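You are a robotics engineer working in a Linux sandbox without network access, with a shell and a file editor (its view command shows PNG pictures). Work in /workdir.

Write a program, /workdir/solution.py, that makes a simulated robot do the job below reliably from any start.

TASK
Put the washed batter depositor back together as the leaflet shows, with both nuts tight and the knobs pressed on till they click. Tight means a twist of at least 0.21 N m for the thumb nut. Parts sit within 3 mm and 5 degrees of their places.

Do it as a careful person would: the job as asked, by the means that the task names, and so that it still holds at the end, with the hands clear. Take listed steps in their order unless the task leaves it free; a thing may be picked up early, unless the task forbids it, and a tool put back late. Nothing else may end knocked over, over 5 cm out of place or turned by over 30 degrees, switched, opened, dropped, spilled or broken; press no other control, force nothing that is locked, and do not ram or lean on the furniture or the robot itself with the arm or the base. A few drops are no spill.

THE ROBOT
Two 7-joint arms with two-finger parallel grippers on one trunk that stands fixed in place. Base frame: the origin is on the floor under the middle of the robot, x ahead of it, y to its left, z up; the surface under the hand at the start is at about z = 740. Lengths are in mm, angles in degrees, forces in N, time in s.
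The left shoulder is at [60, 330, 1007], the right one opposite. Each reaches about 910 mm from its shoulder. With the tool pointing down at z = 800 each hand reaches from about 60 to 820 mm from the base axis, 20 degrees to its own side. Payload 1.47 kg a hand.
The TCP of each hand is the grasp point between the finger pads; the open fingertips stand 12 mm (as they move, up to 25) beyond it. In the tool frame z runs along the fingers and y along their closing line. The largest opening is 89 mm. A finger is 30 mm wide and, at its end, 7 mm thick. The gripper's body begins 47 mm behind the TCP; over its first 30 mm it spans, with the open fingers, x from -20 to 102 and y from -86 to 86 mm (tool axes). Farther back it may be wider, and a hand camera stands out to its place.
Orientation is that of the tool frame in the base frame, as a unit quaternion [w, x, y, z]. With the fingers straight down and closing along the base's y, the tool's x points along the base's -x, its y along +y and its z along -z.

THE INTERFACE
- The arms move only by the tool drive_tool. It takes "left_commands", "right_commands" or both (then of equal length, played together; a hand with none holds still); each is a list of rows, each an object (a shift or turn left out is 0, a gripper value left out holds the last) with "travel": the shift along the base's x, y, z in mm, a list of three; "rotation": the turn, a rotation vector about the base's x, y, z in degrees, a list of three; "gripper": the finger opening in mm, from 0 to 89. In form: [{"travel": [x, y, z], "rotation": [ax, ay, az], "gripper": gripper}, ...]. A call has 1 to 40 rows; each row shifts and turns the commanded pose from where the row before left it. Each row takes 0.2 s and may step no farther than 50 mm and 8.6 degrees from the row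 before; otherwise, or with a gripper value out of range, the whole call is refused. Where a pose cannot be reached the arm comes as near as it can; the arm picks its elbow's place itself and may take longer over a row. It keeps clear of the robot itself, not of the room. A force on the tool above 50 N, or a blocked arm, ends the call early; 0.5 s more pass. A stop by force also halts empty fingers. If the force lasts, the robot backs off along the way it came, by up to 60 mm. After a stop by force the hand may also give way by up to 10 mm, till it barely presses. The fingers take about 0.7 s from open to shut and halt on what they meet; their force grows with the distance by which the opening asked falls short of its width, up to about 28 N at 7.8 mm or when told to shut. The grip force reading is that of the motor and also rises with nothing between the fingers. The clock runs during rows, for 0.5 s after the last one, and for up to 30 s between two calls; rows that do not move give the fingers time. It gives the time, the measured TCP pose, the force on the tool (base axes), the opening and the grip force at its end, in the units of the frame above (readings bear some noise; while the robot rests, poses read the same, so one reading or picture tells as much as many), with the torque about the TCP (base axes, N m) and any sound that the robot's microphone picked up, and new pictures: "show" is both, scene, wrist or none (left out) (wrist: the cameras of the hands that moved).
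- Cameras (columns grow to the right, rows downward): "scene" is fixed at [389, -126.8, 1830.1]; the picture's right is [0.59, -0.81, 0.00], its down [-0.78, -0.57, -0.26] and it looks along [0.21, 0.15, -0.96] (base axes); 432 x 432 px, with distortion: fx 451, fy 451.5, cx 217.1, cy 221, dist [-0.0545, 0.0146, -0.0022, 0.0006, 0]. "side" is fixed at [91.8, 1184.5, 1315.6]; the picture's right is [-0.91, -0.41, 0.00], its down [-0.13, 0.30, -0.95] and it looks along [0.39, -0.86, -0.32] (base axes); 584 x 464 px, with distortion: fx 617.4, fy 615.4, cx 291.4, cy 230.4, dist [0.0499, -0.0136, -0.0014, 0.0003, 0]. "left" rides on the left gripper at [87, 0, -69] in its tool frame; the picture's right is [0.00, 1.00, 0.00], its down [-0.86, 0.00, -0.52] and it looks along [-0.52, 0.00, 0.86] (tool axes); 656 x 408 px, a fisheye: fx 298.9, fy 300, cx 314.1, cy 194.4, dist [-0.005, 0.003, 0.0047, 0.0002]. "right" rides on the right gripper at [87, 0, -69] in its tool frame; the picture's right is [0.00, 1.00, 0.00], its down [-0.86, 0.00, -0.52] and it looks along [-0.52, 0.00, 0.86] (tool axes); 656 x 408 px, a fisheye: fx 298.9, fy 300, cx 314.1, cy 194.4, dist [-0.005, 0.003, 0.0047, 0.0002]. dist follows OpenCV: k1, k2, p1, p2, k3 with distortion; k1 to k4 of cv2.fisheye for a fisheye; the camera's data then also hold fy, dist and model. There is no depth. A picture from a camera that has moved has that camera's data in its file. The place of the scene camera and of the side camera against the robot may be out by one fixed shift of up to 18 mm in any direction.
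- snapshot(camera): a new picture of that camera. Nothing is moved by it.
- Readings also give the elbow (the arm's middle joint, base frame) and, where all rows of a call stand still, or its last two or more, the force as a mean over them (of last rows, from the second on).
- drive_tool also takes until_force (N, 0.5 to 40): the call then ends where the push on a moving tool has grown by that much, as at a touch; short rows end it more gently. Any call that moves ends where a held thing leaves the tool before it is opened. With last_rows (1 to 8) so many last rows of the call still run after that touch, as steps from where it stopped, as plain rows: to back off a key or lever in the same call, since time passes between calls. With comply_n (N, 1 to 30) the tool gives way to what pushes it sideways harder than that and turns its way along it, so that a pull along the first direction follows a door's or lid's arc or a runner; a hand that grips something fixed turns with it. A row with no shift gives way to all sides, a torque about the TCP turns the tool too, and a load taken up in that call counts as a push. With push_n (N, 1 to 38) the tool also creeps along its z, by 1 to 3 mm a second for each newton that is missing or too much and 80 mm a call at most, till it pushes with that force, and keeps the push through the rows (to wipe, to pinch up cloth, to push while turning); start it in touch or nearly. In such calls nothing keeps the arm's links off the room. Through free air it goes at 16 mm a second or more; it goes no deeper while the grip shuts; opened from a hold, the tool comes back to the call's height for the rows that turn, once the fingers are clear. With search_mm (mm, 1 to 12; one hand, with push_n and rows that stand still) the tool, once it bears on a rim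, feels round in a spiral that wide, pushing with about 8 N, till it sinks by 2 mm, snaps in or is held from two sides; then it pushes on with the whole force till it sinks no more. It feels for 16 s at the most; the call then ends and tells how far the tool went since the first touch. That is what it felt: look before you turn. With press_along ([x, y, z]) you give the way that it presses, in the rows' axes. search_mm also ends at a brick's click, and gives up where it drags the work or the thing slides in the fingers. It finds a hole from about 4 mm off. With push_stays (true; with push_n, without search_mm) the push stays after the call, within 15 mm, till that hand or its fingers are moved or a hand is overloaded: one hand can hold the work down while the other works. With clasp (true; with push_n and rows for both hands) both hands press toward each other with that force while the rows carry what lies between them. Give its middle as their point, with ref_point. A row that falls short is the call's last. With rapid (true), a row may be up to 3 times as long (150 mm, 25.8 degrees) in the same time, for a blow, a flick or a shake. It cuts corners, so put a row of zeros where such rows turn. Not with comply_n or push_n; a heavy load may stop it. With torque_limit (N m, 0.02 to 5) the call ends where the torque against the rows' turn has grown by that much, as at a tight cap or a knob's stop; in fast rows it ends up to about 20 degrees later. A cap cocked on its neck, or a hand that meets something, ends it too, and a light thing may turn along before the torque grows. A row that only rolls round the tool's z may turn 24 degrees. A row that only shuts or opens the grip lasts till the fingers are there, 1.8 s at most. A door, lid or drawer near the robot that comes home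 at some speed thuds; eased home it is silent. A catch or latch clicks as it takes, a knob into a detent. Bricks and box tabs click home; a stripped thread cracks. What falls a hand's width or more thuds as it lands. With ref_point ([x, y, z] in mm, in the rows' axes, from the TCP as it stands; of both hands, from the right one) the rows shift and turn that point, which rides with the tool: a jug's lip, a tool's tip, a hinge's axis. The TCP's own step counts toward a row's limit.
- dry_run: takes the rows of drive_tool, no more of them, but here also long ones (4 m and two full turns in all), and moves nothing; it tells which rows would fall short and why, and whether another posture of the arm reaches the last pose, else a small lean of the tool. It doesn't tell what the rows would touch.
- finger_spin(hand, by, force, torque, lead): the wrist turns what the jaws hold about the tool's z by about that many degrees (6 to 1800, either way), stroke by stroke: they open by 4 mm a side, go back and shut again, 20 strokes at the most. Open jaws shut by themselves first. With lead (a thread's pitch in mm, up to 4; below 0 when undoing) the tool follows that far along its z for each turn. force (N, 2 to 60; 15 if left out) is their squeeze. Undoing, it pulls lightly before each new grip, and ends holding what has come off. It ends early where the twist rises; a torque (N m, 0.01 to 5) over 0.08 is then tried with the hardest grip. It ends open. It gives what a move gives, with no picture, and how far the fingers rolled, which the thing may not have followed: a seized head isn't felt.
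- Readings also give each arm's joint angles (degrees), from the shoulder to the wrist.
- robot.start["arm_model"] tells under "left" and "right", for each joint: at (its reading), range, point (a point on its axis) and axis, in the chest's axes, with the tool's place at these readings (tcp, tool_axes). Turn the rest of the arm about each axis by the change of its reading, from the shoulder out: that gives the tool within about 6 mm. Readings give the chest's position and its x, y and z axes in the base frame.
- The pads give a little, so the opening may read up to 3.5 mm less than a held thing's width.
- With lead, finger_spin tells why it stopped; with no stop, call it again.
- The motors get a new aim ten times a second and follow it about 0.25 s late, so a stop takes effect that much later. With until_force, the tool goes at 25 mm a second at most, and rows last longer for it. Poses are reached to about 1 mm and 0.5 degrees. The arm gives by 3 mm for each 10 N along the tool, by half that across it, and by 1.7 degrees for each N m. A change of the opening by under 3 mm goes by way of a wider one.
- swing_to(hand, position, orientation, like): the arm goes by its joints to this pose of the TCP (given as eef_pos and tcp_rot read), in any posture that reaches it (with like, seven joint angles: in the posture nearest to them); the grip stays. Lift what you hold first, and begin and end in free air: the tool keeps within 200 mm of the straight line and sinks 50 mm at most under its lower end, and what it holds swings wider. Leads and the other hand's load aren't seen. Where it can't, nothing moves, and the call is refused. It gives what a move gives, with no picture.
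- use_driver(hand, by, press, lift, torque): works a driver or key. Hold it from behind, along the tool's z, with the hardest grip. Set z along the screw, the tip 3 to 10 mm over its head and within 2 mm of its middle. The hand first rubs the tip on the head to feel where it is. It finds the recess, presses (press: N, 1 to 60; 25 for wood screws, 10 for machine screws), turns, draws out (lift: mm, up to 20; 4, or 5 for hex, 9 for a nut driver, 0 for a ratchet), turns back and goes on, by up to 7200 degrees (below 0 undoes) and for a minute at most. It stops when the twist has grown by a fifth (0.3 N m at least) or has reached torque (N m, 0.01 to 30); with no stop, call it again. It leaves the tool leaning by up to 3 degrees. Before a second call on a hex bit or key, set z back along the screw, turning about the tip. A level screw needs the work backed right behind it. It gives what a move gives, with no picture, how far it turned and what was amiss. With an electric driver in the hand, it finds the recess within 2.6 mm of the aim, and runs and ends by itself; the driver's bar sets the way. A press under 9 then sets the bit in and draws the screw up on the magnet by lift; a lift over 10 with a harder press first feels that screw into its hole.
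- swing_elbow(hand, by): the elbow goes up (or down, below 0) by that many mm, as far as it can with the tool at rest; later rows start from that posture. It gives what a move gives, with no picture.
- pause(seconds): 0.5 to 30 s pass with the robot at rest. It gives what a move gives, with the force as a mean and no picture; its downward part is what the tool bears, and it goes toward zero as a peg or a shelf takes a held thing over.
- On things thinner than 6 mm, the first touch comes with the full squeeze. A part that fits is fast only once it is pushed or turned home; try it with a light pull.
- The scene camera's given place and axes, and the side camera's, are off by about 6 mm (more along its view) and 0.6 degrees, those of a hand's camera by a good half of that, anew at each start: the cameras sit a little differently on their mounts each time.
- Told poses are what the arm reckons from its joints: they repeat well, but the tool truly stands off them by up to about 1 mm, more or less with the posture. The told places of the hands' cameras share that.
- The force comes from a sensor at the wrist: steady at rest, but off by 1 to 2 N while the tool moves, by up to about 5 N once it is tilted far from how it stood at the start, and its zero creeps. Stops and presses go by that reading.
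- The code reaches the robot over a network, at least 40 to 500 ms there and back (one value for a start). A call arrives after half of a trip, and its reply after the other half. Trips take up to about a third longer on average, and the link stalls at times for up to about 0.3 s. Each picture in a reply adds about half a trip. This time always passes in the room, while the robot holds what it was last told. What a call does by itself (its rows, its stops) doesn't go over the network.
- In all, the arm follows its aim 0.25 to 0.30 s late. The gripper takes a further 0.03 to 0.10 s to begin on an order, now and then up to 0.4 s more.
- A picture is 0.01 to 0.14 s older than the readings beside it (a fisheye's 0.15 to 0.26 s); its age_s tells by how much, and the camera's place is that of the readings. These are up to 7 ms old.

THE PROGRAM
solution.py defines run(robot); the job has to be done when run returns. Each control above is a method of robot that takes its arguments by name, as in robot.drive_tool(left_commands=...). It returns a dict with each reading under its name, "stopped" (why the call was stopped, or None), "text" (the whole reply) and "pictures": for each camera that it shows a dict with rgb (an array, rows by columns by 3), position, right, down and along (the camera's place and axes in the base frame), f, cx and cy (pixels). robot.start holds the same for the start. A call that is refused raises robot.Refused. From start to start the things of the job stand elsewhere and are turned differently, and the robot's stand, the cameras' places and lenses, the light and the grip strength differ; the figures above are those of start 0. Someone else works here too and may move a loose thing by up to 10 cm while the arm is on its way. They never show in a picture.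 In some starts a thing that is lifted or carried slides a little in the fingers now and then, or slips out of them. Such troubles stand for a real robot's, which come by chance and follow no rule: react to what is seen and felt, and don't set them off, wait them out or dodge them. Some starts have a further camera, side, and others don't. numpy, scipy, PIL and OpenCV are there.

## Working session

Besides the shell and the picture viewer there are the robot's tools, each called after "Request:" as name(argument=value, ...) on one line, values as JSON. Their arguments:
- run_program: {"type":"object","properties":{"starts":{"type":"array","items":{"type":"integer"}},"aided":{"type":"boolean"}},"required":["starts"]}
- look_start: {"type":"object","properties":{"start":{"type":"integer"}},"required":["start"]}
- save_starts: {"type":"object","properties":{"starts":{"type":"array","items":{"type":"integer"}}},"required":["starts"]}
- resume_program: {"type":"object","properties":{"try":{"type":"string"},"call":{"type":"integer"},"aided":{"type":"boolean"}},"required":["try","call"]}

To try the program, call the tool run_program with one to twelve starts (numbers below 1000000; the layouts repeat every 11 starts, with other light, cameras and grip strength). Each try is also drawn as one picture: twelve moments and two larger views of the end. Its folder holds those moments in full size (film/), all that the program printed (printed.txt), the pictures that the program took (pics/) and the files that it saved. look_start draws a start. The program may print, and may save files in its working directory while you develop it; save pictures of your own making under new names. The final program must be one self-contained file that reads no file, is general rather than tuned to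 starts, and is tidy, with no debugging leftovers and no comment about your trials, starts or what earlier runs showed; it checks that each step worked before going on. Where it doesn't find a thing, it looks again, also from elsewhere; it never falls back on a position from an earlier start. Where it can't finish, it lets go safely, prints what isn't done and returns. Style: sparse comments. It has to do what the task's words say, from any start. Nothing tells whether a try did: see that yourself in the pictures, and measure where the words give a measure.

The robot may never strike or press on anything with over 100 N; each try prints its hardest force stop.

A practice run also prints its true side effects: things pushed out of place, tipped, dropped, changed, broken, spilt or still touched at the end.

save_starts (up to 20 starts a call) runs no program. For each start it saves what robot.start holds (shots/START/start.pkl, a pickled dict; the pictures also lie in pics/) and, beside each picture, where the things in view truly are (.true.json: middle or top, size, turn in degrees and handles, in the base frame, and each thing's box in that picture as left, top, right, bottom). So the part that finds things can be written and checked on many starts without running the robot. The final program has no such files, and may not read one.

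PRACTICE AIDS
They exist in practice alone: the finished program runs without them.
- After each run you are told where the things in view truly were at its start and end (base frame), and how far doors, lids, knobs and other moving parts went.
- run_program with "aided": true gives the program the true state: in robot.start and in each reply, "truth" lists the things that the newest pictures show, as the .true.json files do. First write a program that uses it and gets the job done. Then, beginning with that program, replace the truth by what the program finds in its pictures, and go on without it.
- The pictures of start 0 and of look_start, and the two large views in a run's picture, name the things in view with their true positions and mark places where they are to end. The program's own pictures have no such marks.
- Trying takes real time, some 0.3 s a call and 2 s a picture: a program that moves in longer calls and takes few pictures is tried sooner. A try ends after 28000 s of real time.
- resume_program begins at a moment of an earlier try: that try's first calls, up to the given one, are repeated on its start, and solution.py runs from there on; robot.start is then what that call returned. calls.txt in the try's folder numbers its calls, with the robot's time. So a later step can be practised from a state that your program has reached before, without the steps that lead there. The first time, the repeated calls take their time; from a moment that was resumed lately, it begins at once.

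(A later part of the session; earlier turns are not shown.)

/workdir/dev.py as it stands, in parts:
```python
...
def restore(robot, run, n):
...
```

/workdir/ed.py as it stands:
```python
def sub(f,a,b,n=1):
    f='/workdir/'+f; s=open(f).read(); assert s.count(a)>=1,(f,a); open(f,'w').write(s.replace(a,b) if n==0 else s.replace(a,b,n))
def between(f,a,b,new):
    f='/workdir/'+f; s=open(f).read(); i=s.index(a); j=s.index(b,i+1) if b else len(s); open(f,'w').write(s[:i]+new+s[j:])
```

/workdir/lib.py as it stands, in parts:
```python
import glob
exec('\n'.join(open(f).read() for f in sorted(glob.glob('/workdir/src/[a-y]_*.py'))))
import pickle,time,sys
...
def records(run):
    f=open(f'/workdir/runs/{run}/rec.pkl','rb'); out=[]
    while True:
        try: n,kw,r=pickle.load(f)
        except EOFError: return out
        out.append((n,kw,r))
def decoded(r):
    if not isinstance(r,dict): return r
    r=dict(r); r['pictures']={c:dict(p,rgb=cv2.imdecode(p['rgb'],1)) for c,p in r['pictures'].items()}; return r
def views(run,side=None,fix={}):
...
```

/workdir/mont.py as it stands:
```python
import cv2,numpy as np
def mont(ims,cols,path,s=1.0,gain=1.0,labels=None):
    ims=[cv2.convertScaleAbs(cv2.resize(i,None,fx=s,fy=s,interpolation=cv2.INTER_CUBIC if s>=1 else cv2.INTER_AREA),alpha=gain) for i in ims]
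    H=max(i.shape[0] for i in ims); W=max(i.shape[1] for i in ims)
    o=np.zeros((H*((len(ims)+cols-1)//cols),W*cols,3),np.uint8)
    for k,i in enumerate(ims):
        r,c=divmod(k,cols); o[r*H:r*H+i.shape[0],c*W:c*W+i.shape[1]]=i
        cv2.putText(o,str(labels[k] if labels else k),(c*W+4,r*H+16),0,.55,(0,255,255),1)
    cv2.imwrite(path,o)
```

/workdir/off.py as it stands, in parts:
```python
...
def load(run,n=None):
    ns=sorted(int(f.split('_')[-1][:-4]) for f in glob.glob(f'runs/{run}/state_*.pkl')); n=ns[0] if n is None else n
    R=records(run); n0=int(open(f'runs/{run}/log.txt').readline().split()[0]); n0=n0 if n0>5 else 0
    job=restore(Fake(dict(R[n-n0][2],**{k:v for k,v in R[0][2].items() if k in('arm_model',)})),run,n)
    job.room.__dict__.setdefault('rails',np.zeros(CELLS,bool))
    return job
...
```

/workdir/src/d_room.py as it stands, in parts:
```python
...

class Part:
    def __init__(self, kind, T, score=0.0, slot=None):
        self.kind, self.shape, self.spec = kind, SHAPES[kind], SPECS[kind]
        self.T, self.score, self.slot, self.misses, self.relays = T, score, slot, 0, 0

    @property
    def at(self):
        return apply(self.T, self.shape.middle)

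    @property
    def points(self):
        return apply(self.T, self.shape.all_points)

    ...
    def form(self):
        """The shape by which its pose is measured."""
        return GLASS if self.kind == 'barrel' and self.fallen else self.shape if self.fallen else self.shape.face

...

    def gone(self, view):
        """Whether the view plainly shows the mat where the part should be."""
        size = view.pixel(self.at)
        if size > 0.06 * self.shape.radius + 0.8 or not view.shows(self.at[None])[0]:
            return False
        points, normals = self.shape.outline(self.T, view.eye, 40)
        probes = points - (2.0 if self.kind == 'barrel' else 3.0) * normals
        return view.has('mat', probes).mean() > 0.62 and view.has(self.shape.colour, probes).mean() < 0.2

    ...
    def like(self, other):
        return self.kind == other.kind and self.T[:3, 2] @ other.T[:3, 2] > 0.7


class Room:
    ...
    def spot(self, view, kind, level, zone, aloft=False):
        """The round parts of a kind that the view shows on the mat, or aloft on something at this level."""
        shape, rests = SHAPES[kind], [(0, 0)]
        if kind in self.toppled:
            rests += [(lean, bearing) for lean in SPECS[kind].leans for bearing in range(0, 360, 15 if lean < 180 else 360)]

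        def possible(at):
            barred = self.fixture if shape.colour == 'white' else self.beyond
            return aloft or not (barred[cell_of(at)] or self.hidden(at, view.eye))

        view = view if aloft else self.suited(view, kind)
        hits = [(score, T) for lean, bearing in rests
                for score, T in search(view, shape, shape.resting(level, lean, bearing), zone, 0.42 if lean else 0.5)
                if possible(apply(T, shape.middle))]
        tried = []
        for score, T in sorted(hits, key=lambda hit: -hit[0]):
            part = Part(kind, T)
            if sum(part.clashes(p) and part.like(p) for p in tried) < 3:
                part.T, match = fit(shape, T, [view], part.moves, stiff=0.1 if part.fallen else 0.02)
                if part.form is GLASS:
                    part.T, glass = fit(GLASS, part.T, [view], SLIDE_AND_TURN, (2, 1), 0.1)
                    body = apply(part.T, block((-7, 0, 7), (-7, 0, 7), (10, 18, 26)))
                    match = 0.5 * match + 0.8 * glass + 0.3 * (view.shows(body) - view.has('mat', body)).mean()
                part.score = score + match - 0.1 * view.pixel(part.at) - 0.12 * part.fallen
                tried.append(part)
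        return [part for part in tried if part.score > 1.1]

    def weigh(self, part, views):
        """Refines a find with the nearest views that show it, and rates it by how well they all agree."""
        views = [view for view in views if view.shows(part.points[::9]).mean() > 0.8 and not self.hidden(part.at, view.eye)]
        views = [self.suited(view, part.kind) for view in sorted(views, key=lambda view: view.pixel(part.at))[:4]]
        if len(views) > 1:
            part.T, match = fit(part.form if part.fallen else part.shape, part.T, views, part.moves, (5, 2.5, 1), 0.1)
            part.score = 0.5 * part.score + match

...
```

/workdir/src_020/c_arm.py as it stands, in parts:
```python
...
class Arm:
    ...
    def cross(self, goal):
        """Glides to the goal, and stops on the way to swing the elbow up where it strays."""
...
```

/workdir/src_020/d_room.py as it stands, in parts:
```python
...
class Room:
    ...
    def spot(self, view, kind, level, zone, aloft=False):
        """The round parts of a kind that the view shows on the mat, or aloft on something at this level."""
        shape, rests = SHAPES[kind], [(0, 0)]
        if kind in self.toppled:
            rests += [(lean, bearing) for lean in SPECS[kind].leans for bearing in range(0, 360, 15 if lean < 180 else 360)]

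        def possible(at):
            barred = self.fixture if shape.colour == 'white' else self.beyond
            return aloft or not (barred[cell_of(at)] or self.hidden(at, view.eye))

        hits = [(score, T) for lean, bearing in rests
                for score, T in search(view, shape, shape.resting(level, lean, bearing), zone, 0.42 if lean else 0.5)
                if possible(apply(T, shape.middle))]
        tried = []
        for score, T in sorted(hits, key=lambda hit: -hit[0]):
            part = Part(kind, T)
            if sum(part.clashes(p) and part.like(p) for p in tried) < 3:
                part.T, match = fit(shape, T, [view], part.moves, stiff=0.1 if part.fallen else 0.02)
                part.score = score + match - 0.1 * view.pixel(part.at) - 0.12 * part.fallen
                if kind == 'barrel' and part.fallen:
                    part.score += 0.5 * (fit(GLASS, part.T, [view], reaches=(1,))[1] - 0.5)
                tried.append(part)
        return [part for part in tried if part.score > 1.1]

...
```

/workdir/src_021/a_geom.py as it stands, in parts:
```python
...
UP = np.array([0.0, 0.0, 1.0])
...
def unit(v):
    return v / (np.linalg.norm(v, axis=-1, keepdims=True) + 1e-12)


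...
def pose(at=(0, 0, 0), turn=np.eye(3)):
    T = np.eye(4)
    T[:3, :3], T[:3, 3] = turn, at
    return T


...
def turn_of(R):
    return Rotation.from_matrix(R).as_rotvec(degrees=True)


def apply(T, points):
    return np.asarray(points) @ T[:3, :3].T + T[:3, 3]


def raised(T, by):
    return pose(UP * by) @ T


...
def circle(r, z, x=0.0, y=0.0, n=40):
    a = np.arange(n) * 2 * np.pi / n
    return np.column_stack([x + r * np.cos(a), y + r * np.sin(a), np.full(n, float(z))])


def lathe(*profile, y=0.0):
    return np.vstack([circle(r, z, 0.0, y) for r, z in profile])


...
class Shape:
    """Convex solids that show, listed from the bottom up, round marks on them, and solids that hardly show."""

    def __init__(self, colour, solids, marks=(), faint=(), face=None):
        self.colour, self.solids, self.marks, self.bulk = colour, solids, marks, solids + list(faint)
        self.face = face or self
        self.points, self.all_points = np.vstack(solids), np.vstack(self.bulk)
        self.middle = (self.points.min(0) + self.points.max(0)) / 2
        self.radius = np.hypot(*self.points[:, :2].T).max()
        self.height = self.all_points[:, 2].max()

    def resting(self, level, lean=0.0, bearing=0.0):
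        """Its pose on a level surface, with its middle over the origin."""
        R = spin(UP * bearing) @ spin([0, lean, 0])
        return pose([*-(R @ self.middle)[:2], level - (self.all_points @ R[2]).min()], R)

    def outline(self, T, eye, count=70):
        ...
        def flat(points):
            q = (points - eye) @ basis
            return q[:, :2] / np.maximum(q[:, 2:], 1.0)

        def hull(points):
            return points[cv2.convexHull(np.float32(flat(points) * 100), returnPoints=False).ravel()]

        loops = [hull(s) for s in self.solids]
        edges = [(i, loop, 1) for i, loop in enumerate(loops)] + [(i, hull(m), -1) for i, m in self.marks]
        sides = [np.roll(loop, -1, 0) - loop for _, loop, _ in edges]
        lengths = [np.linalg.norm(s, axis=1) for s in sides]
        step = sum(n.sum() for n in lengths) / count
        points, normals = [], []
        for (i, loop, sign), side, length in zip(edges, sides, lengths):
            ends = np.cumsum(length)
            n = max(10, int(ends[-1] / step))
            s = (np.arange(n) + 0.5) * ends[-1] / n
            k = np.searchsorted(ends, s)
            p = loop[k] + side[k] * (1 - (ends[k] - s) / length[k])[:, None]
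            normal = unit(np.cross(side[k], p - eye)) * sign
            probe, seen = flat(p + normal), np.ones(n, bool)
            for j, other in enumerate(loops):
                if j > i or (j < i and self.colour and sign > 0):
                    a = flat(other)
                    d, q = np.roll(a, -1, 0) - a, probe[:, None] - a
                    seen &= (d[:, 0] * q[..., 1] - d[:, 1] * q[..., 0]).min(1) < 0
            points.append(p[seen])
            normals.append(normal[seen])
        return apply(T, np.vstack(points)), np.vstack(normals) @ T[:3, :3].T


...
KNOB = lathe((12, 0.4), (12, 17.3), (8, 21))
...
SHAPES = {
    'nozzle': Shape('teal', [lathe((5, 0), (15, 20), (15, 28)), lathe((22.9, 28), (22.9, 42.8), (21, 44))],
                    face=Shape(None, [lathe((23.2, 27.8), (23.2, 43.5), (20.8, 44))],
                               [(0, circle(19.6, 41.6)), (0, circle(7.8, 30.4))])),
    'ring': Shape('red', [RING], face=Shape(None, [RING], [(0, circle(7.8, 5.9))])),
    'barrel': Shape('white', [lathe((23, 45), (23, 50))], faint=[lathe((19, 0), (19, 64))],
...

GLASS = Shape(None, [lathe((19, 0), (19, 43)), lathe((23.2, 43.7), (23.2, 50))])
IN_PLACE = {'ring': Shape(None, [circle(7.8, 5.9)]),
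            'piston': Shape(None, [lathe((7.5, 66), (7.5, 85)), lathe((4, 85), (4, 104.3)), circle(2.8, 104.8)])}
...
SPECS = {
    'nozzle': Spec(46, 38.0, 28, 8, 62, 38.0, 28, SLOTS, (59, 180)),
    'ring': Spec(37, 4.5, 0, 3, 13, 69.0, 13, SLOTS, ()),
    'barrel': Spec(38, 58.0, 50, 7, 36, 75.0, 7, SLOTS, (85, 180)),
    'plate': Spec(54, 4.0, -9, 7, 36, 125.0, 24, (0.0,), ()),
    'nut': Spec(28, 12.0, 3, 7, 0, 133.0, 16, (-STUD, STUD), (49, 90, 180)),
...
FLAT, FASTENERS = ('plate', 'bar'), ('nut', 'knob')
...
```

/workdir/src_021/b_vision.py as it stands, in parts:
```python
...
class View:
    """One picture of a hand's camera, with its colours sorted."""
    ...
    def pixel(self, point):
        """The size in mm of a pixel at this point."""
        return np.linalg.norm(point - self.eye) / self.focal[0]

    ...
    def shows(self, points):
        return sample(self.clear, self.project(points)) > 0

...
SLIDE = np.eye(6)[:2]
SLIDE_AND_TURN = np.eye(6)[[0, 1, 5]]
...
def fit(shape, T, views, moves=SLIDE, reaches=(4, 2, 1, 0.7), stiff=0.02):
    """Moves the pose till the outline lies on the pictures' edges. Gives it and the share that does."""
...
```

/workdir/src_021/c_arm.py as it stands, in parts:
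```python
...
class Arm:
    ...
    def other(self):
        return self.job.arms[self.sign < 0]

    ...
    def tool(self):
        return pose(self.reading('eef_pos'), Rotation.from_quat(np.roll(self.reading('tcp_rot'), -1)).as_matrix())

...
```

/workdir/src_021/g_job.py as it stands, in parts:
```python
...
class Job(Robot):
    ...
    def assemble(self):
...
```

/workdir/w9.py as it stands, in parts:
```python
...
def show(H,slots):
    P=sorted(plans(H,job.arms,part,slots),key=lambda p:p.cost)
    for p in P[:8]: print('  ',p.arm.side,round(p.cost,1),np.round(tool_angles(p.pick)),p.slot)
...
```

View /workdir/v/p.png

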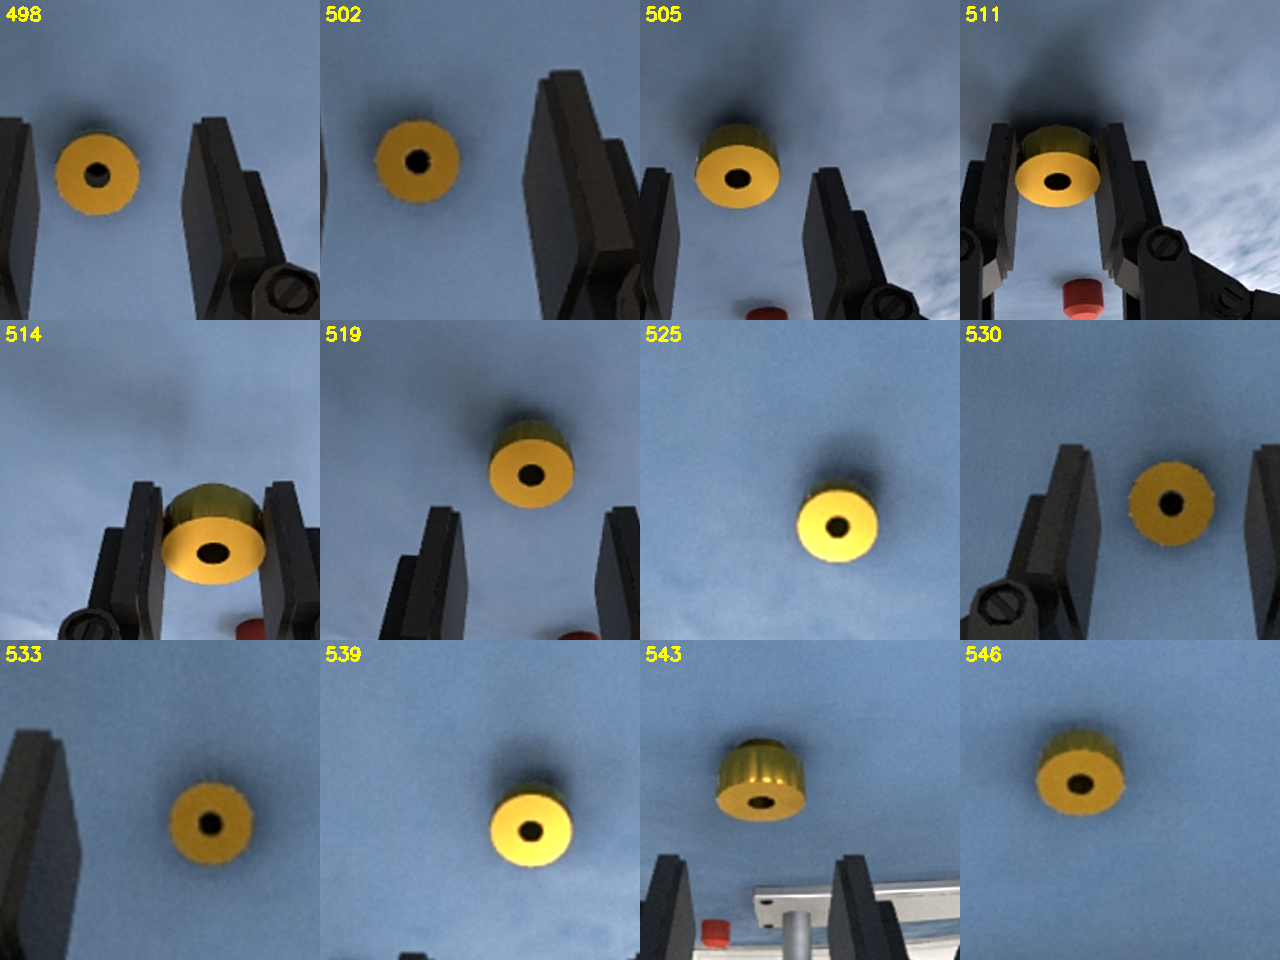

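```bash
cd /workdir && ./L 021_start43 4000 | grep -v "CHECK\|seek\|in slot" | awk '$1>350' | cut -c1-140 | head -48; ./C 021_start43 793 797 | cut -c1-200; ./C 021_start43 676 681 | cut -c1-200
```

```text
353   lowered [ 0.42 -0.28 -0.01] [ 0.5 -0.2 -1.4]
356 plan nut [563.12 -38.5  749.49] 0 right 1.26 [120.   0.] 39 -122.0 [127.46   0.  ] 0 
361   sight 1 [563.42 -38.41 740.49] 1.0 free [563.45 -38.11 740.09] 1.54 1.0
361 plan nut [563.42 -38.41 749.49] 0 right 4.98 [120.   0.] 39 -122.0 [127.46   0.  ] 0 
363   sight 2 [563.36 -38.54 740.49] 0.99 free [563.21 -38.05 740.66] 1.27 0.99
366   grip nut 27.3 20.2 [ 0.14  0.44 -0.36]
367   in hand [-0.22 -0.06  0.06] 0.28 0.97
370 TROUBLE it slipped from the fingers
374 plan nut [559.33 120.42 749.49] 0 left 1.38 [60.  0.] 39 122.0 [90.07  0.  ] 0 
381   sight 1 [558.86 130.9  755.28] 0.54 free [558.09 129.71 752.68] 99.87 0.6
381 plan nut [558.62 122.   753.94] 99 left 19.98 [88.44 54.  ] 39 None [-150.   -35.6] -9 [510.25  83.56]
386   sight 2 [559.6  131.89 753.75] 0.41 free [559.97 131.87 754.96] 85.12 0.44
386 TROUBLE it has moved
389 plan nut [568.23 -38.79 752.43] 52 right 9.14 [-16.78  42.  ] 39 None [-67.5   -9.59] 0 [443.02  72.71]
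395   sight 1 [565.78 -37.76 740.49] 1.0 free [565.73 -37.75 739.87] 0.13 1.0
395 plan nut [565.78 -37.76 749.49] 0 right 5.34 [-45.   0.] 39 -122.0 [127.46   0.  ] 0 
398   sight 2 [565.52 -37.71 740.49] 1.0 free [565.83 -38.01 740.86] 0.8 1.0
404   grip nut 28.1 21.6 [ 0.28 -0.09 -0.46]
405   in hand [-0.04 -0.06  0.02] 0.12 1.0
407 TROUBLE it slipped from the fingers
411 plan nut [557.12 -51.27 752.43] 45 left 9.49 [25.94 42.  ] 39 None [-142.5    -2.91] 0 [436.51  77.32]
417   sight 1 [555.58 -51.57 739.67] 0.57 free [555.52 -51.62 739.49] 0.24 0.57
417 plan nut [555.58 -51.57 748.67] 0 left 4.94 [-30.   0.] 39 122.0 [90.07  0.  ] 0 
420   sight 2 [555.45 -51.69 739.67] 0.3 free [555.3  -51.47 737.29] 0.94 0.37
420 TROUBLE it has moved
423 plan nut [555.58 -51.57 748.67] 0 left 4.46 [-30.   0.] 39 122.0 [90.07  0.  ] 0 
426   sight 1 [557.43 -52.96 739.67] 0.29 free [557.91 -51.99 740.48] 4.45 0.34
426 TROUBLE it is not where it was
501 plan nut [563.59 120.07 754.09] 85 left 15.03 [ 1.27 54.  ] 39 None [-150.    -30.89] 0 [509.51  83.94]
506   sight 1 [559.18 120.73 739.67] 0.97 free [559.16 120.68 738.5 ] 0.39 0.96
506 plan nut [559.18 120.73 748.67] 0 left 17.36 [30. 24.] 39 None [-120.   24.] 0 [520.92  91.6 ]
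513   sight 2 [559.29 120.6  739.67] 0.97 free [559.38 120.72 739.37] 0.76 0.98
516   grip nut 28.1 20.6 [-0.28  0.33 -0.13]
517   in hand [-0.77  0.01  0.62] 0.19 0.99
523   in hand [-0.14  0.03  0.28] -0.07 0.87
528 plan nut [519.71  89.53 749.49] 0 left 4.64 [-120.    0.] 39 122.0 [90.07  0.  ] 0 
532   sight 1 [519.57  89.62 739.67] 1.0 free [519.58  89.61 738.65] 1.53 1.0
532 plan nut [519.57  89.62 748.67] 0 left 8.46 [-120.    0.] 39 122.0 [90.07  0.  ] 0 
534   sight 2 [519.63  89.43 739.67] 1.0 free [519.78  89.51 739.14] 0.73 1.0
538   grip nut 28.1 20.4 [-0.03 -0.23  0.37]
539   in hand [-0.02 -0.05  0.23] 0.26 1.0
545   in hand [0.1  0.04 0.  ] 0.48 0.89
549   lowered [ 0.99 -0.41  0.26] [ 2.1 -0.8 -0.8]
550   turned [ 1.39 -0.61  7.96] [-0.09 -0.05  0.04]
551   pulled [ 1.29 -0.61  7.96] [ 3.5 -1.7 -0.5]
553   spun [ 1.09 -1.11  5.56] None
554   spun [ 1.49 -1.31  3.56] None
555   spun [ 1.59 -0.31  4.26] None
793     drive l 1  [637.4, 496.0, 833.5] F [-0.4, -0.1, -0.6] w 14.9 20.5 E 352  
793   grip piston 14.9 20.5 [-0.01  0.15  0.86]
794     drive l 2 {'show': 'wrist'} [637.4, 496.0, 833.5] F [0.0, -0.1, -0.6] w 14.9 20.7 E 352  
794   in hand [-0.62  0.12  0.78] 0.09 0.57
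795     drive l 4 {'until_force': 15} [637.5, 495.7, 863.1] F [0.0, -0.4, -0.9] w 14.9 20.8 E 352  
796     drive l 38  [573.7, 83.7, 984.6] F [0.4, -0.2, -0.2] w 5.7 0.0 E 268 stopped in row 33 (left hand): the held thing left the tool; the commanded pose is now the measured one ['stopped in row 33
796 TROUBLE it slipped from the fingers
797     pause r 0 {'seconds': 2} [480.3, -327.5, 1060.0] F [1.6, 0.7, 0.2] w 48.9 0.1 E -340  
676     drive r 3  [521.6, 90.8, 865.4] F [1.4, 0.8, 0.4] w 38.3 0.1 E -199  
677     drive r 2 {'show': 'wrist'} [521.5, 90.7, 865.3] F [1.4, 1.0, 0.5] w 38.3 0.1 E -199  
677   sight 1 [530.7   93.39 756.17] 0.65 free [529.57  93.27 754.11] 99.69 0.66
677 plan nut [522.    91.53 754.8 ] 99 right 23.1 [12.06 54.  ] 39 None [-75.   -35.77] -9 [524.68  77.78]
678     drive r 9  [501.4, 87.4, 863.8] F [2.1, 0.6, 0.1] w 38.3 0.0 E -184  
679     drive r 4  [501.9, 86.7, 806.8] F [1.9, 0.6, 0.0] w 38.3 0.0 E -153  
680     drive r 2 {'show': 'wrist'} [502.1, 86.7, 807.0] F [1.8, 0.7, 0.2] w 38.3 0.2 E -153  
680   sight 2 [531.86  93.05 753.83] 0.37 free [531.67  92.82 756.11] 80.41 0.46
680 TROUBLE the arm fell short
681     drive r 1  [502.1, 86.6, 807.0] F [1.7, 0.7, -0.1] w 46.4 0.1 E -153  
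```

```bash
cd /workdir && ./C 021_start34 496 502 | cut -c1-160; ./C 021_start34 525 552 | cut -c1-170;  ./C 021_start34 605 611 | cut -c1-160; grep -n "show" runs/021_start43/log.txt | awk -F'[: ]' '$2>795{print $2}' | head -8 | xargs
```

```text
496     drive l 4 {'until_force': 15} [600.8, 451.8, 862.5] F [-0.5, 0.2, -0.4] w 15.0 24.6 E 361  
497     drive l 36  [678.1, 181.4, 991.9] F [-0.4, 0.5, -0.3] w 8.2 6.1 E 300  
498     drive l 3  [678.5, 182.5, 991.7] F [-0.5, 0.3, 3.4] w 7.5 5.9 E 302  
499     drive l 2 {'show': 'wrist'} [678.5, 182.5, 991.6] F [-0.7, 0.3, 3.5] w 7.5 5.9 E 302  
499   in hand [ 1.39 -0.25  0.73] 1.04 0.12
500     drive l 3  [678.6, 181.6, 988.4] F [-2.8, 1.1, 19.0] w 8.2 6.7 E 303  
501     drive l 2  [678.8, 180.7, 988.2] F [-5.9, 1.7, 34.3] w 8.5 7.7 E 302  
501 TROUBLE the hand met something
502     drive l 5 {'until_force': 20} [677.7, 181.3, 988.7] F [0.1, -0.6, 5.7] w 7.5 6.6 E 300  
525     drive l 3  [677.7, 181.9, 974.8] F [-0.6, 0.1, -0.5] w 15.0 22.8 E 302  
526     drive l 2  [678.5, 181.9, 973.7] F [-0.3, -0.1, -0.7] w 15.0 22.5 E 303  
527     drive l 2  [677.8, 181.9, 974.6] F [-0.3, 0.3, -0.5] w 15.0 22.4 E 303  
528     drive l 2  [677.8, 181.9, 974.2] F [-0.5, 0.0, -0.7] w 15.0 22.4 E 304  
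529     drive l 40 {'until_force': 6.0} [678.0, 181.8, 917.5] F [-1.8, 0.3, 4.1] w 15.0 22.5 E 306  
530     drive l 10 {'until_force': 6.0} [678.4, 181.4, 917.6] F [-0.8, 0.5, 0.1] w 15.0 22.9 E 306 stopped in row 5 (left hand): TOUCH 
530   lowered [ 0.59 -0.42 11.27] [-0.8  0.5  0.1]
531     drive l 1 {'push_n': 10, 'search_mm': 4, 'press_along': [0, 0, -1]} [678.9, 181.7, 914.4] F [-1.9, 0.9, 6.7] w 15.0 22.3 E 306  ['the left tool went since the fir
531   searched [ 1.09 -0.12  8.07] [-1.9  0.9  6.7]
532     drive l 19 {'until_force': 25} [678.5, 182.5, 983.2] F [-0.5, 0.4, -0.5] w 15.0 22.6 E 304  
533     drive l 3  [677.6, 181.2, 987.5] F [-0.5, 0.4, -0.5] w 15.0 22.3 E 303  
534     drive l 2 {'show': 'wrist'} [677.6, 181.2, 987.4] F [-0.4, 0.1, -0.5] w 15.0 23.2 E 303  
534   in hand [2.49 0.17 2.52] 1.06 0.49
535     drive l 3  [677.8, 182.0, 975.0] F [-0.5, 0.1, -0.7] w 15.0 22.0 E 304  
536     drive l 2  [677.7, 182.2, 973.8] F [-0.5, 0.3, -0.5] w 15.0 22.5 E 305  
537     drive l 2  [678.0, 181.3, 974.9] F [-0.7, 0.2, -0.6] w 15.0 22.5 E 304  
538     drive l 2  [677.9, 181.7, 973.8] F [-0.5, 0.4, -0.4] w 15.0 22.2 E 304  
539     drive l 40 {'until_force': 6.0} [678.1, 182.4, 914.1] F [-0.5, -0.2, -0.6] w 15.0 21.9 E 307  
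540     drive l 9 {'until_force': 6.0} [678.5, 182.1, 914.1] F [-0.6, 0.3, -0.3] w 15.0 22.6 E 307 stopped in row 5 (left hand): TOUCH 
540   lowered [0.69 0.28 7.77] [-0.6  0.3 -0.3]
541     drive l 1 {'push_n': 10, 'search_mm': 4, 'press_along': [0, 0, -1]} [678.0, 182.1, 911.3] F [-1.4, 1.2, 7.2] w 15.0 21.7 E 308  ['the left tool went since the fir
541   searched [0.19 0.28 4.97] [-1.4  1.2  7.2]
542     drive l 20 {'until_force': 25} [677.4, 182.8, 983.8] F [-0.8, 0.1, -0.9] w 15.0 21.9 E 305  
543     drive l 3  [677.6, 181.8, 988.2] F [-0.8, 0.1, -0.7] w 15.0 22.5 E 303  
544     drive l 2 {'show': 'wrist'} [677.6, 181.9, 988.2] F [-0.7, -0.1, -0.7] w 15.0 22.3 E 303  
544   in hand [1.66 0.17 3.11] -0.35 0.65
544   SLID
545     drive l 3  [678.2, 183.3, 977.5] F [-0.6, 0.2, -0.7] w 15.0 21.7 E 305  
546     drive l 2  [679.7, 183.0, 977.3] F [-0.6, 0.4, -0.6] w 15.0 22.2 E 304  
547     drive l 2  [678.3, 183.2, 977.3] F [-0.5, 0.3, -0.6] w 15.0 22.0 E 306  
548     drive l 2  [679.6, 183.9, 977.7] F [-0.8, 0.3, -0.6] w 15.0 22.3 E 305  
549     drive l 2  [678.8, 183.4, 977.3] F [-0.7, 0.1, -0.7] w 15.0 22.5 E 305  
550     drive l 2  [679.0, 183.4, 977.1] F [-0.6, 0.1, -0.7] w 15.0 22.6 E 306  
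551     drive l 40 {'until_force': 6.0} [678.9, 182.9, 916.8] F [-0.7, 0.3, -0.5] w 15.0 22.4 E 307  
552     drive l 10 {'until_force': 6.0} [679.3, 182.7, 911.3] F [-0.6, 0.4, -0.2] w 15.0 22.2 E 308 stopped in row 9 (left hand): TOUCH 
552   lowered [ 0.37 -0.71  1.86] [-0.6  0.4 -0.2]
605     swing l 0  [683.7, 54.4, 991.6] F [-0.5, 0.0, -0.8] w 7.5 4.9 E 244  
606     swing l 0  [683.4, 54.7, 991.3] F [-0.6, 0.0, -0.9] w 7.5 4.9 E 224  
607     drive l 3  [682.2, 54.6, 991.3] F [-0.1, -0.3, 1.2] w 7.5 4.9 E 225  
608     drive l 2 {'show': 'wrist'} [682.2, 54.6, 991.2] F [-0.3, -0.1, 2.1] w 7.5 4.7 E 225  
608   in hand [ 0.54 -0.08  0.13] 0.47 0.22
609     drive l 3  [683.3, 53.4, 990.4] F [1.4, -1.6, 17.3] w 7.5 4.5 E 225  
610     drive l 2  [684.2, 53.5, 989.8] F [3.7, -2.9, 30.9] w 7.5 4.5 E 224  
610 TROUBLE the hand met something
611     drive l 5 {'until_force': 20} [680.3, 56.5, 990.6] F [-0.3, -0.5, 6.8] w 7.5 5.0 E 224  
800 804 806 808 811 813 815 818
```

```bash
cd /workdir && python3 - <<'E'
from ed import *
sub('src/a_geom.py','''    """Convex solids that show, listed from the bottom up, round marks on them, and solids that hardly show."""

    def __init__(self, colour, solids, marks=(), faint=(), face=None):
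        self.colour, self.solids, self.marks, self.bulk = colour, solids, marks, solids + list(faint)
        self.face = face or self
''','''    """Convex solids that show, listed from the bottom up; round marks on top of and under them; solids that hardly show."""

    def __init__(self, colour, solids, marks=(), faint=(), face=None, under=()):
        self.colour, self.solids, self.bulk, self.face = colour, solids, solids + list(faint), face or self
        self.marks = [(*mark, 1) for mark in marks] + [(*mark, -1) for mark in under]
''')
sub('src/a_geom.py','''        edges = [(i, loop, 1) for i, loop in enumerate(loops)] + [(i, hull(m), -1) for i, m in self.marks]
''','''        edges = [(i, loop, 1) for i, loop in enumerate(loops)]
        edges += [(i, hull(mark), -1) for i, mark, facing in self.marks if facing * unit(eye - mark.mean(0))[2] > 0.15]
''')
sub('src/a_geom.py',"if j > i or (j < i and self.colour and sign > 0):","if (i - j) * w[2] > 0 or (j != i and self.colour and sign > 0):")
sub('src/a_geom.py','''GLASS = Shape(None, [lathe((19, 0), (19, 43)), lathe((23.2, 43.7), (23.2, 50))])
''','''# the edges by which a part is known from any side
ALL_ROUND = {
    'barrel': Shape(None, [lathe((19, 0), (19, 43)), lathe((23.2, 43.7), (23.2, 50))]),
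    'nut': Shape(None, [lathe((8, 0), (8, 6)), lathe((13.7, 6.2), (13.7, 17.9))], [(1, circle(4, 17.9)), (1, circle(13.6, 17.9))],
                 under=[(0, circle(4, 0)), (0, circle(8, 0)), (1, circle(13.6, 6.2))]),
    'knob': Shape(None, [KNOB], [(0, circle(8, 21))], under=[(0, circle(4, 0)), (0, circle(12, 0))]),
}
''')
sub('src/d_room.py',"return GLASS if self.kind == 'barrel' and self.fallen else self.shape if self.fallen else self.shape.face","return ALL_ROUND.get(self.kind, self.shape) if self.fallen else self.shape.face")
sub('src/d_room.py',"""                if part.form is GLASS:
                    part.T, glass = fit(GLASS, part.T""","""                if kind == 'barrel' and part.fallen:
                    part.T, glass = fit(part.form, part.T""")
E
cat > w16.py <<'E'
from off import *
def examine(kind,at,level,views):
    out=[]; sh=SHAPES[kind]; form=ALL_ROUND[kind]
    for lean in (0,)+SPECS[kind].leans:
        best=(0,None)
        for b in range(0,360,30 if 0<lean<180 else 360):
            rest=sh.resting(level,lean,b); ray=at-views[0].eye
            p=at+ray*(apply(rest,sh.middle)[2]-at[2])/ray[2]
            T,m=fit(form,pose(p*[1,1,0])@rest,views,SLIDE_AND_TURN if 0<lean<180 else SLIDE,(4,2,1,.7),0.05)
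            best=max(best,(m,T),key=lambda x:x[0])
        out.append(best)
    return out
if __name__=='__main__':
  for run,kind,at,calls in (('021_start41','nut',(490.5,-70.3,749),(519,525,530,533,539,543,546,552,558)),('021_start41','nut',(521.6,-44.5,749),(498,502,505)),('021_start43','nut',(555.5,-51.6,749),(411,417,420,423,426)),('021_start43','nut',(559.2,120.6,749),(381,386,506,513)),('021_start43','knob',(501,-269,750),range(0,400)),('021_start41','knob',(738,-116,750),range(0,300))):
    job=load(run); fix={a.side:a.fix for a in job.arms}; at=np.array(at,float); k=0
    for v in views(run,None,fix):
        if v.call in calls and v.shows(circle(18,750,*at[:2])).all() and v.pixel(at)<1.5 and k<9:
            t=time.time(); o=examine(kind,at,job.room.frame[2,3],[v]); k+=1
            print(run[-2:],kind,v.call,'px %.2f ang %d'%(v.pixel(at),np.degrees(np.arccos(unit(v.eye-at)[2]))),np.array([m for m,_ in o]),round(time.time()-t,1))
E
python3 w16.py
```

```text
41 nut 519 px 0.52 ang 33 [0.94 0.49 0.37 0.26] 0.2
41 nut 525 px 0.68 ang 26 [0.82 0.44 0.32 0.39] 0.2
41 nut 530 px 0.57 ang 1 [1.   0.39 0.36 0.38] 0.3
41 nut 533 px 0.87 ang 1 [1.   0.5  0.4  0.67] 0.2
41 nut 539 px 0.69 ang 26 [0.85 0.44 0.34 0.44] 0.2
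41 nut 543 px 0.49 ang 59 [0.81 0.39 0.37 0.3 ] 0.3
41 nut 546 px 0.69 ang 37 [0.9  0.6  0.48 0.58] 0.2
41 nut 552 px 1.08 ang 2 [1.   0.56 0.44 0.65] 0.2
41 nut 558 px 1.15 ang 15 [0.95 0.65 0.51 0.58] 0.2
41 nut 498 px 0.58 ang 12 [0.84 0.42 0.29 0.36] 0.2
41 nut 502 px 0.74 ang 0 [1.   0.48 0.36 0.65] 0.2
41 nut 505 px 0.46 ang 38 [0.95 0.64 0.44 0.17] 0.2
43 nut 411 px 0.78 ang 22 [0.42 0.91 0.41 0.34] 0.2
43 nut 417 px 0.76 ang 2 [0.65 0.77 0.42 0.46] 0.2
43 nut 420 px 0.48 ang 38 [0.25 0.75 0.37 0.21] 0.3
43 nut 423 px 0.74 ang 23 [0.35 0.89 0.48 0.34] 0.2
43 nut 426 px 0.68 ang 25 [0.34 0.83 0.58 0.31] 0.2
43 nut 381 px 0.68 ang 25 [0.76 0.47 0.34 0.5 ] 0.2
43 nut 386 px 0.57 ang 7 [0.82 0.35 0.32 0.5 ] 0.2
43 nut 506 px 0.76 ang 5 [0.93 0.43 0.32 0.63] 0.2
43 nut 513 px 0.52 ang 18 [0.81 0.54 0.33 0.36] 0.2
43 knob 5 px 1.47 ang 42 [0.93 0.81 0.87] 0.1
43 knob 154 px 0.78 ang 32 [0.8  0.67 0.67] 0.1
43 knob 156 px 0.57 ang 46 [0.95 0.57 0.49] 0.1
43 knob 163 px 0.53 ang 50 [0.97 0.5  0.48] 0.1
43 knob 374 px 1.28 ang 53 [0.95 0.77 0.89] 0.1
43 knob 395 px 1.12 ang 45 [0.95 0.72 0.88] 0.1
41 knob 6 px 1.45 ang 43 [0.87 0.82 0.91] 0.1
41 knob 12 px 1.22 ang 25 [0.8  0.69 0.85] 0.1
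41 knob 15 px 1.17 ang 26 [0.81 0.69 0.88] 0.1
41 knob 21 px 1.14 ang 18 [0.84 0.63 0.86] 0.1
41 knob 23 px 1.19 ang 25 [0.84 0.69 0.87] 0.1
41 knob 45 px 1.31 ang 31 [0.86 0.76 0.84] 0.1
41 knob 48 px 1.24 ang 30 [0.78 0.71 0.84] 0.1
41 knob 72 px 1.21 ang 24 [0.77 0.72 0.83] 0.1
41 knob 74 px 1.36 ang 36 [0.86 0.79 0.87] 0.1
```

```bash
cd /workdir && python3 - <<'E'
from ed import *
sub('src/d_room.py',"        return self.kind == other.kind and self.T[:3, 2] @ other.T[:3, 2] > 0.7\n","        return self.kind == other.kind and (self.kind in FASTENERS or self.T[:3, 2] @ other.T[:3, 2] > 0.7)\n")
sub('src/d_room.py','''class Part:
''','''def postures(kind, step):
    """The leans and bearings in which a part may lie, upright first."""
    return [(lean, bearing) for lean in (0,) + SPECS[kind].leans for bearing in range(0, 360, step if lean % 180 else 360)]


class Part:
''')
sub('src/d_room.py','''        shape, rests = SHAPES[kind], [(0, 0)]
        if kind in self.toppled:
            rests += [(lean, bearing) for lean in SPECS[kind].leans for bearing in range(0, 360, 15 if lean < 180 else 360)]
''','''        shape, rests = SHAPES[kind], postures(kind, 15)[:None if kind in self.toppled else 1]
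''')
sub('src/d_room.py','''    def gone(self, view):''','''    def examine(self, views):
        """Tries every way in which it may lie, for a part whose colour shows much the same in all. Gives the best and its match."""
        fits, ray = [], self.at - views[0].eye
        for lean, bearing in postures(self.kind, 30):
            rest = self.shape.resting(self.points[:, 2].min(), lean, bearing)
            at = self.at + ray * (apply(rest, self.shape.middle) - self.at)[2] / ray[2]
            T, match = fit(ALL_ROUND[self.kind], pose(at * [1, 1, 0]) @ rest, views, SLIDE_AND_TURN if lean % 180 else SLIDE, stiff=0.05)
            fits.append((T, match - 0.1 * (lean > 0) * views[0].pixel(at)))
        return max(fits, key=lambda f: f[1])

    def gone(self, view):''')
sub('src/d_room.py','''        if len(views) > 1:
            part.T, match = fit(part.form''','''        if views and part.kind in FASTENERS and part.kind in self.toppled:
            part.T, match = part.examine(views[:2])
            part.score = 0.5 * part.score + match
        elif len(views) > 1:
            part.T, match = fit(part.form''')
E
cat >> off.py <<'E'
class Replay:
    class Refused(Exception): pass
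    def __init__(s,run,n):
        s.R=records(run); s.n=n; s.start=dict(s.R[n][2],arm_model=s.R[0][2]['arm_model'])
    def __getattr__(s,name):
        def call(**kw):
            s.n+=1; nm,k,r=s.R[s.n]
            if nm!=name or ('show' in kw)!=('show' in k): raise SystemExit(f'diverged at {s.n}')
            if isinstance(r,str): raise s.Refused(r)
            return decoded(r)
        return call
def before(run,call): return max(n for n in (int(f.split('_')[-1][:-4]) for f in glob.glob(f'runs/{run}/state_*.pkl')) if n<call)
def replay(run,call):
    n=before(run,call); return restore(Replay(run,n),run,n)
E
grep -B1 -h "SLID" runs/02[01]*/log.txt | grep "in hand" | cut -c1-70 | xargs -d'\n' -n2; for r in runs/02[01]*; do grep "in hand" $r/log.txt | awk -v r=${r#runs/} '$NF<0.55{print r, $0}'; done | cut -c1-80 | head -40
```

```text
101   in hand [1.96 0.12 3.44] 0.8 0.92 387   in hand [ 0.54 -0.04  2.68] 0.65 0.91
403   in hand [ 3.19 -0.02 -2.28] -1.54 0.66 536   in hand [-1.84 -0.03  4.72] -0.5 0.88
350   in hand [ 2.35 -0.1  -1.77] -0.9 0.61 373   in hand [ 0.6  -0.02  1.92] 1.43 0.82
544   in hand [1.66 0.17 3.11] -0.35 0.65 341   in hand [-1.05  0.1   2.63] 0.63 0.79
547   in hand [-0.9  -0.14  1.49] 0.86 0.82 169   in hand [ 1.17 -0.   -0.84] 3.16 0.86
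343   in hand [ 1.95 -0.07 -2.85] -1.37 0.7 409   in hand [-2.94  0.1   7.05] 0.37 0.9
364   in hand [ 2.59  0.01 -1.62] -0.93 0.59 295   in hand [-2.82  0.15  2.96] 2.71 0.86
020_start23 96   in hand [-1.75 -0.04 -3.55] -0.79 0.23
020_start25 408   in hand [ 0.12 -0.05  0.31] 0.43 0.54
020_start26 472   in hand [ 0.31 -0.16 -0.51] -0.12 0.48
020_start26 478   in hand [-0.69 -0.1   0.68] 0.21 0.49
020_start26 499   in hand [-0.86 -0.15  0.46] 0.04 0.5
020_start27 115   in hand [0.04 0.01 0.09] 0.82 0.49
020_start29 436   in hand [-0.58  0.2   0.36] 0.0 0.49
020_start30 488   in hand [-0.21 -0.18  0.37] -0.16 0.48
020_start30 494   in hand [-0.17  0.02  0.64] 0.62 0.51
020_start30 552   in hand [ 0.38 -0.09  0.27] 0.71 0.52
021_start33 161   in hand [-0.69 -0.03  0.78] -1.14 0.33
021_start33 165   in hand [-0.73  0.03  0.53] -0.3 0.36
021_start33 537   in hand [-0.47 -0.33  0.98] 0.04 0.5
021_start34 114   in hand [-0.89  0.06 -0.17] 0.71 0.31
021_start34 309   in hand [-0.58 -0.03  0.64] -0.17 0.44
021_start34 499   in hand [ 1.39 -0.25  0.73] 1.04 0.12
021_start34 505   in hand [ 0.57 -0.07  0.03] 0.12 0.14
021_start34 524   in hand [2.87 0.22 1.63] 2.09 0.41
021_start34 534   in hand [2.49 0.17 2.52] 1.06 0.49
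021_start34 567   in hand [-0.88  0.11  0.62] -0.03 0.54
021_start34 573   in hand [ 1.56 -0.1  -0.55] 0.81 0.52
021_start34 608   in hand [ 0.54 -0.08  0.13] 0.47 0.22
021_start34 615   in hand [-0.57 -0.02 -1.  ] 0.69 0.28
021_start35 82   in hand [-0.11  0.   -0.29] 0.4 0.52
021_start35 441   in hand [-0.03 -0.09  0.24] -0.2 0.52
021_start35 448   in hand [-0.4   0.01  0.65] 0.49 0.52
021_start35 475   in hand [-0.31  0.    0.13] -0.46 0.53
021_start35 505   in hand [-0.62  0.02 -0.21] -0.57 0.35
021_start35 509   in hand [ 0.16 -0.18  0.51] 1.03 0.53
021_start36 453   in hand [-0.03  0.22  0.03] 0.11 0.54
021_start36 517   in hand [-0.12 -0.02  0.24] -0.14 0.44
021_start36 622   in hand [-0.22  0.01 -0.3 ] -0.25 0.53
021_start37 526   in hand [ 0.   -0.07 -0.08] -0.46 0.51
021_start37 530   in hand [-0.34  0.25  0.8 ] 0.81 0.45
021_start39 457   in hand [-0.29 -0.17  0.42] 0.02 0.4
021_start39 485   in hand [ 0.43 -0.03  0.37] -0.04 0.51
021_start41 463   in hand [-1.31 -0.3  -0.78] -0.41 0.23
021_start41 466   in hand [-0.08 -0.08  0.28] -0.36 0.26
021_start43 641   in hand [-0.92  0.59 -0.51] -0.17 0.32
021_start43 648   in hand [-1.95  0.14 -0.7 ] -0.94 0.52
```

```bash
cd /workdir && sed -i "s#sorted(glob.glob('/workdir/src/\[a-y\]_\*.py'))#sorted(glob.glob('/workdir/'+__import__('os').environ.get('SRC','src')+'/[a-y]_*.py'))#" lib.py && head -3 lib.py && cat u1.py | head -20 && cat > w17.py <<'E'
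import off; from off import *
import lib
lib.log=lambda *a:None
for s in sys.argv[1:]:
    run=f'021_start{s}'; out=[]
    old=Job.check_load
    def hook(self,arm):
        load=self.load
        try: old(self,arm)
        finally: out.append((self.robot.n,load.part.kind,load.part.fallen,load.held,load.seen,self.robot.R[self.robot.n][2],arm.side,arm.fix))
    Job.check_load=hook
    def cp(job,kind):
        if job.robot.n>900: raise SystemExit
    lib.checkpoint=cp
    job=replay(run,before(run,99)+1 if 0 else min(int(f.split('_')[-1][:-4]) for f in glob.glob(f'runs/{run}/state_*.pkl'))+1)
    try: job.assemble()
    except (SystemExit,Trouble,IndexError) as e: print(s,e)
    Job.check_load=old
    pickle.dump(out,open(f'v/loads{s}.pkl','wb')); print(s,len(out),job.robot.n,flush=True)
E
(SRC=src_021 python3 w17.py 33 34 35 36 37 > v/a.txt 2>&1 & SRC=src_021 python3 w17.py 38 39 41 42 43 > v/b.txt 2>&1; wait); tail -n 8 v/a.txt v/b.txt | cut -c1-150
```

```text
import glob
exec('\n'.join(open(f).read() for f in sorted(glob.glob('/workdir/'+__import__('os').environ.get('SRC','src')+'/[a-y]_*.py'))))
import pickle,time,sys
from lib import *
import gzip
def state(run,n=None):
    fs=sorted(glob.glob(f'/workdir/runs/{run}/state_*.pkl'),key=lambda f:int(f.split('_')[-1][:-4]))
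    return pickle.load(gzip.open(fs[0] if n is None else f'/workdir/runs/{run}/state_{n}.pkl'))
def fixes(run):
    a=state(run)[0]; return {d['side']:d['fix'] for d in a},{d['side']:d['frame'] for d in a}
def crop(v,at,r=90,s=3,gain=130,shapes=()):
    im=cv2.resize(bgr(v,gain),None,fx=s,fy=s,interpolation=cv2.INTER_CUBIC)
    for sh,T in shapes: draw(im,v,sh,T,s=s)
    c=np.int32(v.project(np.array(at,float))*s); im=cv2.copyMakeBorder(im,*[r*s]*4,cv2.BORDER_CONSTANT)
    c=np.clip(c,0,[im.shape[1]-2*r*s,im.shape[0]-2*r*s])
    return im[c[1]:c[1]+2*r*s,c[0]:c[0]+2*r*s]
if __name__=='__main__':
    run='009_start2'; fx,F=fixes(run); V={v.call:v for v in views(run,None,fx)}
    print(sorted(V))
    N=SHAPES['nozzle'];R=SHAPES['ring']
    a=pose((662.52,471.45,740.04)); b=pose((781.87,89,740.04)); c=F['left']@pose((0,0,38)); r=pose((578.95,-42.26,740.04)); rs=F['left']@pose((0,0,69))
    ims=[crop(V[k],apply(T,sh.middle),70,3,130,[(sh,T)]) for k,sh,T in((52,N,a),(55,N,a),(80,N,b),(83,N,b),(77,N,c),(147,R,r),(150,R,r),(155,R,r),(170,R,rs))]
    mont(ims,3,'v/a.png')
Still running in the background as job /tmp/bash_jobs.1000/67b60b5b978d (pid 7142).
```

```bash
cd /workdir && tail -n 8 v/a.txt v/b.txt | cut -c1-150; cat > w18.py <<'E'
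from off import *
for s in sys.argv[1:]:
    for n,kind,fallen,held,seen,r,side,fix in pickle.load(open(f'v/loads{s}.pkl','rb')):
        r=decoded(r)
        if side not in r['pictures']: continue
        v=View(r['pictures'][side],r[side+'_width'],fix); sh=SHAPES[kind]; form=ALL_ROUND.get(kind,sh) if fallen else sh.face
        x,y,z=v.tool[:3,:3].T
        moves=np.array([np.r_[UP,0,0,0],np.r_[0,0,0,y],np.r_[0.3*np.cross(y,UP),0,0,0],np.r_[0.3*y,0,0,0]])
        T0=v.tool@seen; res=[]
        for d in range(0,37,4):
            T,m=fit(form,raised(T0,-d),[v],moves,(3,1.5,.7),stiff=1.0); res.append((m-0.002*d,m,T))
        _,m,T=max(res,key=lambda x:x[0]); dd=apply(T,sh.middle)-apply(T0,sh.middle); rot=turn_of(T[:3,:3]@T0[:3,:3].T)@y
        if np.linalg.norm(dd)>1.2 or abs(rot)>1.5 or m<0.45: print(s,n,kind,'F'*int(fallen),v.width,dd,round(rot,1),'m0 %.2f m %.2f'%(res[0][1],m))
E
python3 w18.py 33 34 35 36 37 38 39 41 42 43
```

```text
==> v/a.txt <==
33 22 654
34 29 809
35 20 639
36 20 638
37 22 649

==> v/b.txt <==
38 21 643
39 20 610
41 
41 18 918
42 21 641
43 a piston could not be fitted
43 18 885
33 188 nozzle F 46.4 [-0.04  0.11  1.92] -0.7 m0 0.91 m 0.91
33 541 piston  14.8 [-0.23  0.31 -1.77] 0.6 m0 0.55 m 0.61
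34 309 barrel  37.1 [ 0.25  0.6  -1.93] 0.2 m0 0.45 m 0.56
34 373 barrel  37.1 [-0.07 -0.22 -2.36] 1.0 m0 0.79 m 0.79
34 499 piston  7.5 [  0.24  -0.73 -35.57] 2.0 m0 0.09 m 0.27
34 505 piston  7.5 [ -0.12  -0.28 -31.55] 0.7 m0 0.09 m 0.27
34 524 piston  15.0 [ -0.54  -0.32 -10.53] 0.5 m0 0.28 m 0.51
34 534 piston  15.0 [-0.41 -0.24 -7.06] -0.2 m0 0.45 m 0.57
34 544 piston  15.0 [-0.31 -0.13 -4.6 ] 0.4 m0 0.55 m 0.65
34 608 piston  7.5 [  0.17  -0.05 -22.74] -0.4 m0 0.28 m 0.44
34 615 piston  8.2 [ -0.23  -0.32 -17.66] 0.1 m0 0.28 m 0.83
34 776 knob F 24.1 [ 0.14 -0.23 -1.36] -0.5 m0 0.94 m 0.94
35 341 plate  53.9 [ 0.09  0.09 -2.97] 0.7 m0 0.78 m 0.80
35 448 piston  14.7 [-0.07  0.43 -1.48] 0.7 m0 0.50 m 0.51
35 547 bar  24.1 [-0.14 -0.16 -2.55] 1.5 m0 0.80 m 0.82
35 599 knob  23.4 [-0.59  0.04 -1.07] 0.1 m0 0.90 m 0.92
35 629 knob  23.4 [-0.63  0.08 -1.41] 1.5 m0 0.92 m 0.94
36 169 nozzle  46.0 [ 0.49 -0.84  0.76] 3.0 m0 0.87 m 0.87
36 274 barrel  38.0 [-0.31  0.23 -1.17] -1.1 m0 0.54 m 0.64
37 343 barrel  38.0 [-0.42  0.26 -2.22] 0.2 m0 0.56 m 0.61
37 504 piston  14.8 [-0.23  0.33 -2.09] 0.4 m0 0.61 m 0.70
37 530 piston  14.8 [-0.07 -0.2  -0.52] 0.7 m0 0.43 m 0.43
38 464 piston  14.7 [-0.04  0.42 -1.86] 0.6 m0 0.65 m 0.68
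39 290 barrel  37.1 [-0.28  0.31 -1.16] -0.7 m0 0.55 m 0.58
41 129 nut  19.1 [ 0.4  -0.31  0.17] 0.2 m0 0.11 m 0.11
41 155 nut F 27.7 [ 0.26 -0.34 -1.68] 0.3 m0 0.41 m 0.43
41 409 plate  54.1 [ 0.1   0.17 -7.61] 0.3 m0 0.92 m 0.92
41 466 nut F 30.0 [-0.17 -0.08 -0.15] 0.3 m0 0.25 m 0.25
41 493 nut F 29.0 [0.42 0.59 0.04] -1.6 m0 0.63 m 0.63
42 160 nozzle F 46.1 [ 0.01 -0.05  2.12] -0.5 m0 0.92 m 0.92
42 551 bar  23.9 [-0.05 -0.04 -2.09] 1.6 m0 0.78 m 0.82
43 295 barrel  37.3 [-0.06  1.15 -3.07] 3.5 m0 0.87 m 0.87
43 648 nut F 18.1 [-0.59 -0.14 -5.13] 1.1 m0 0.30 m 0.45
```

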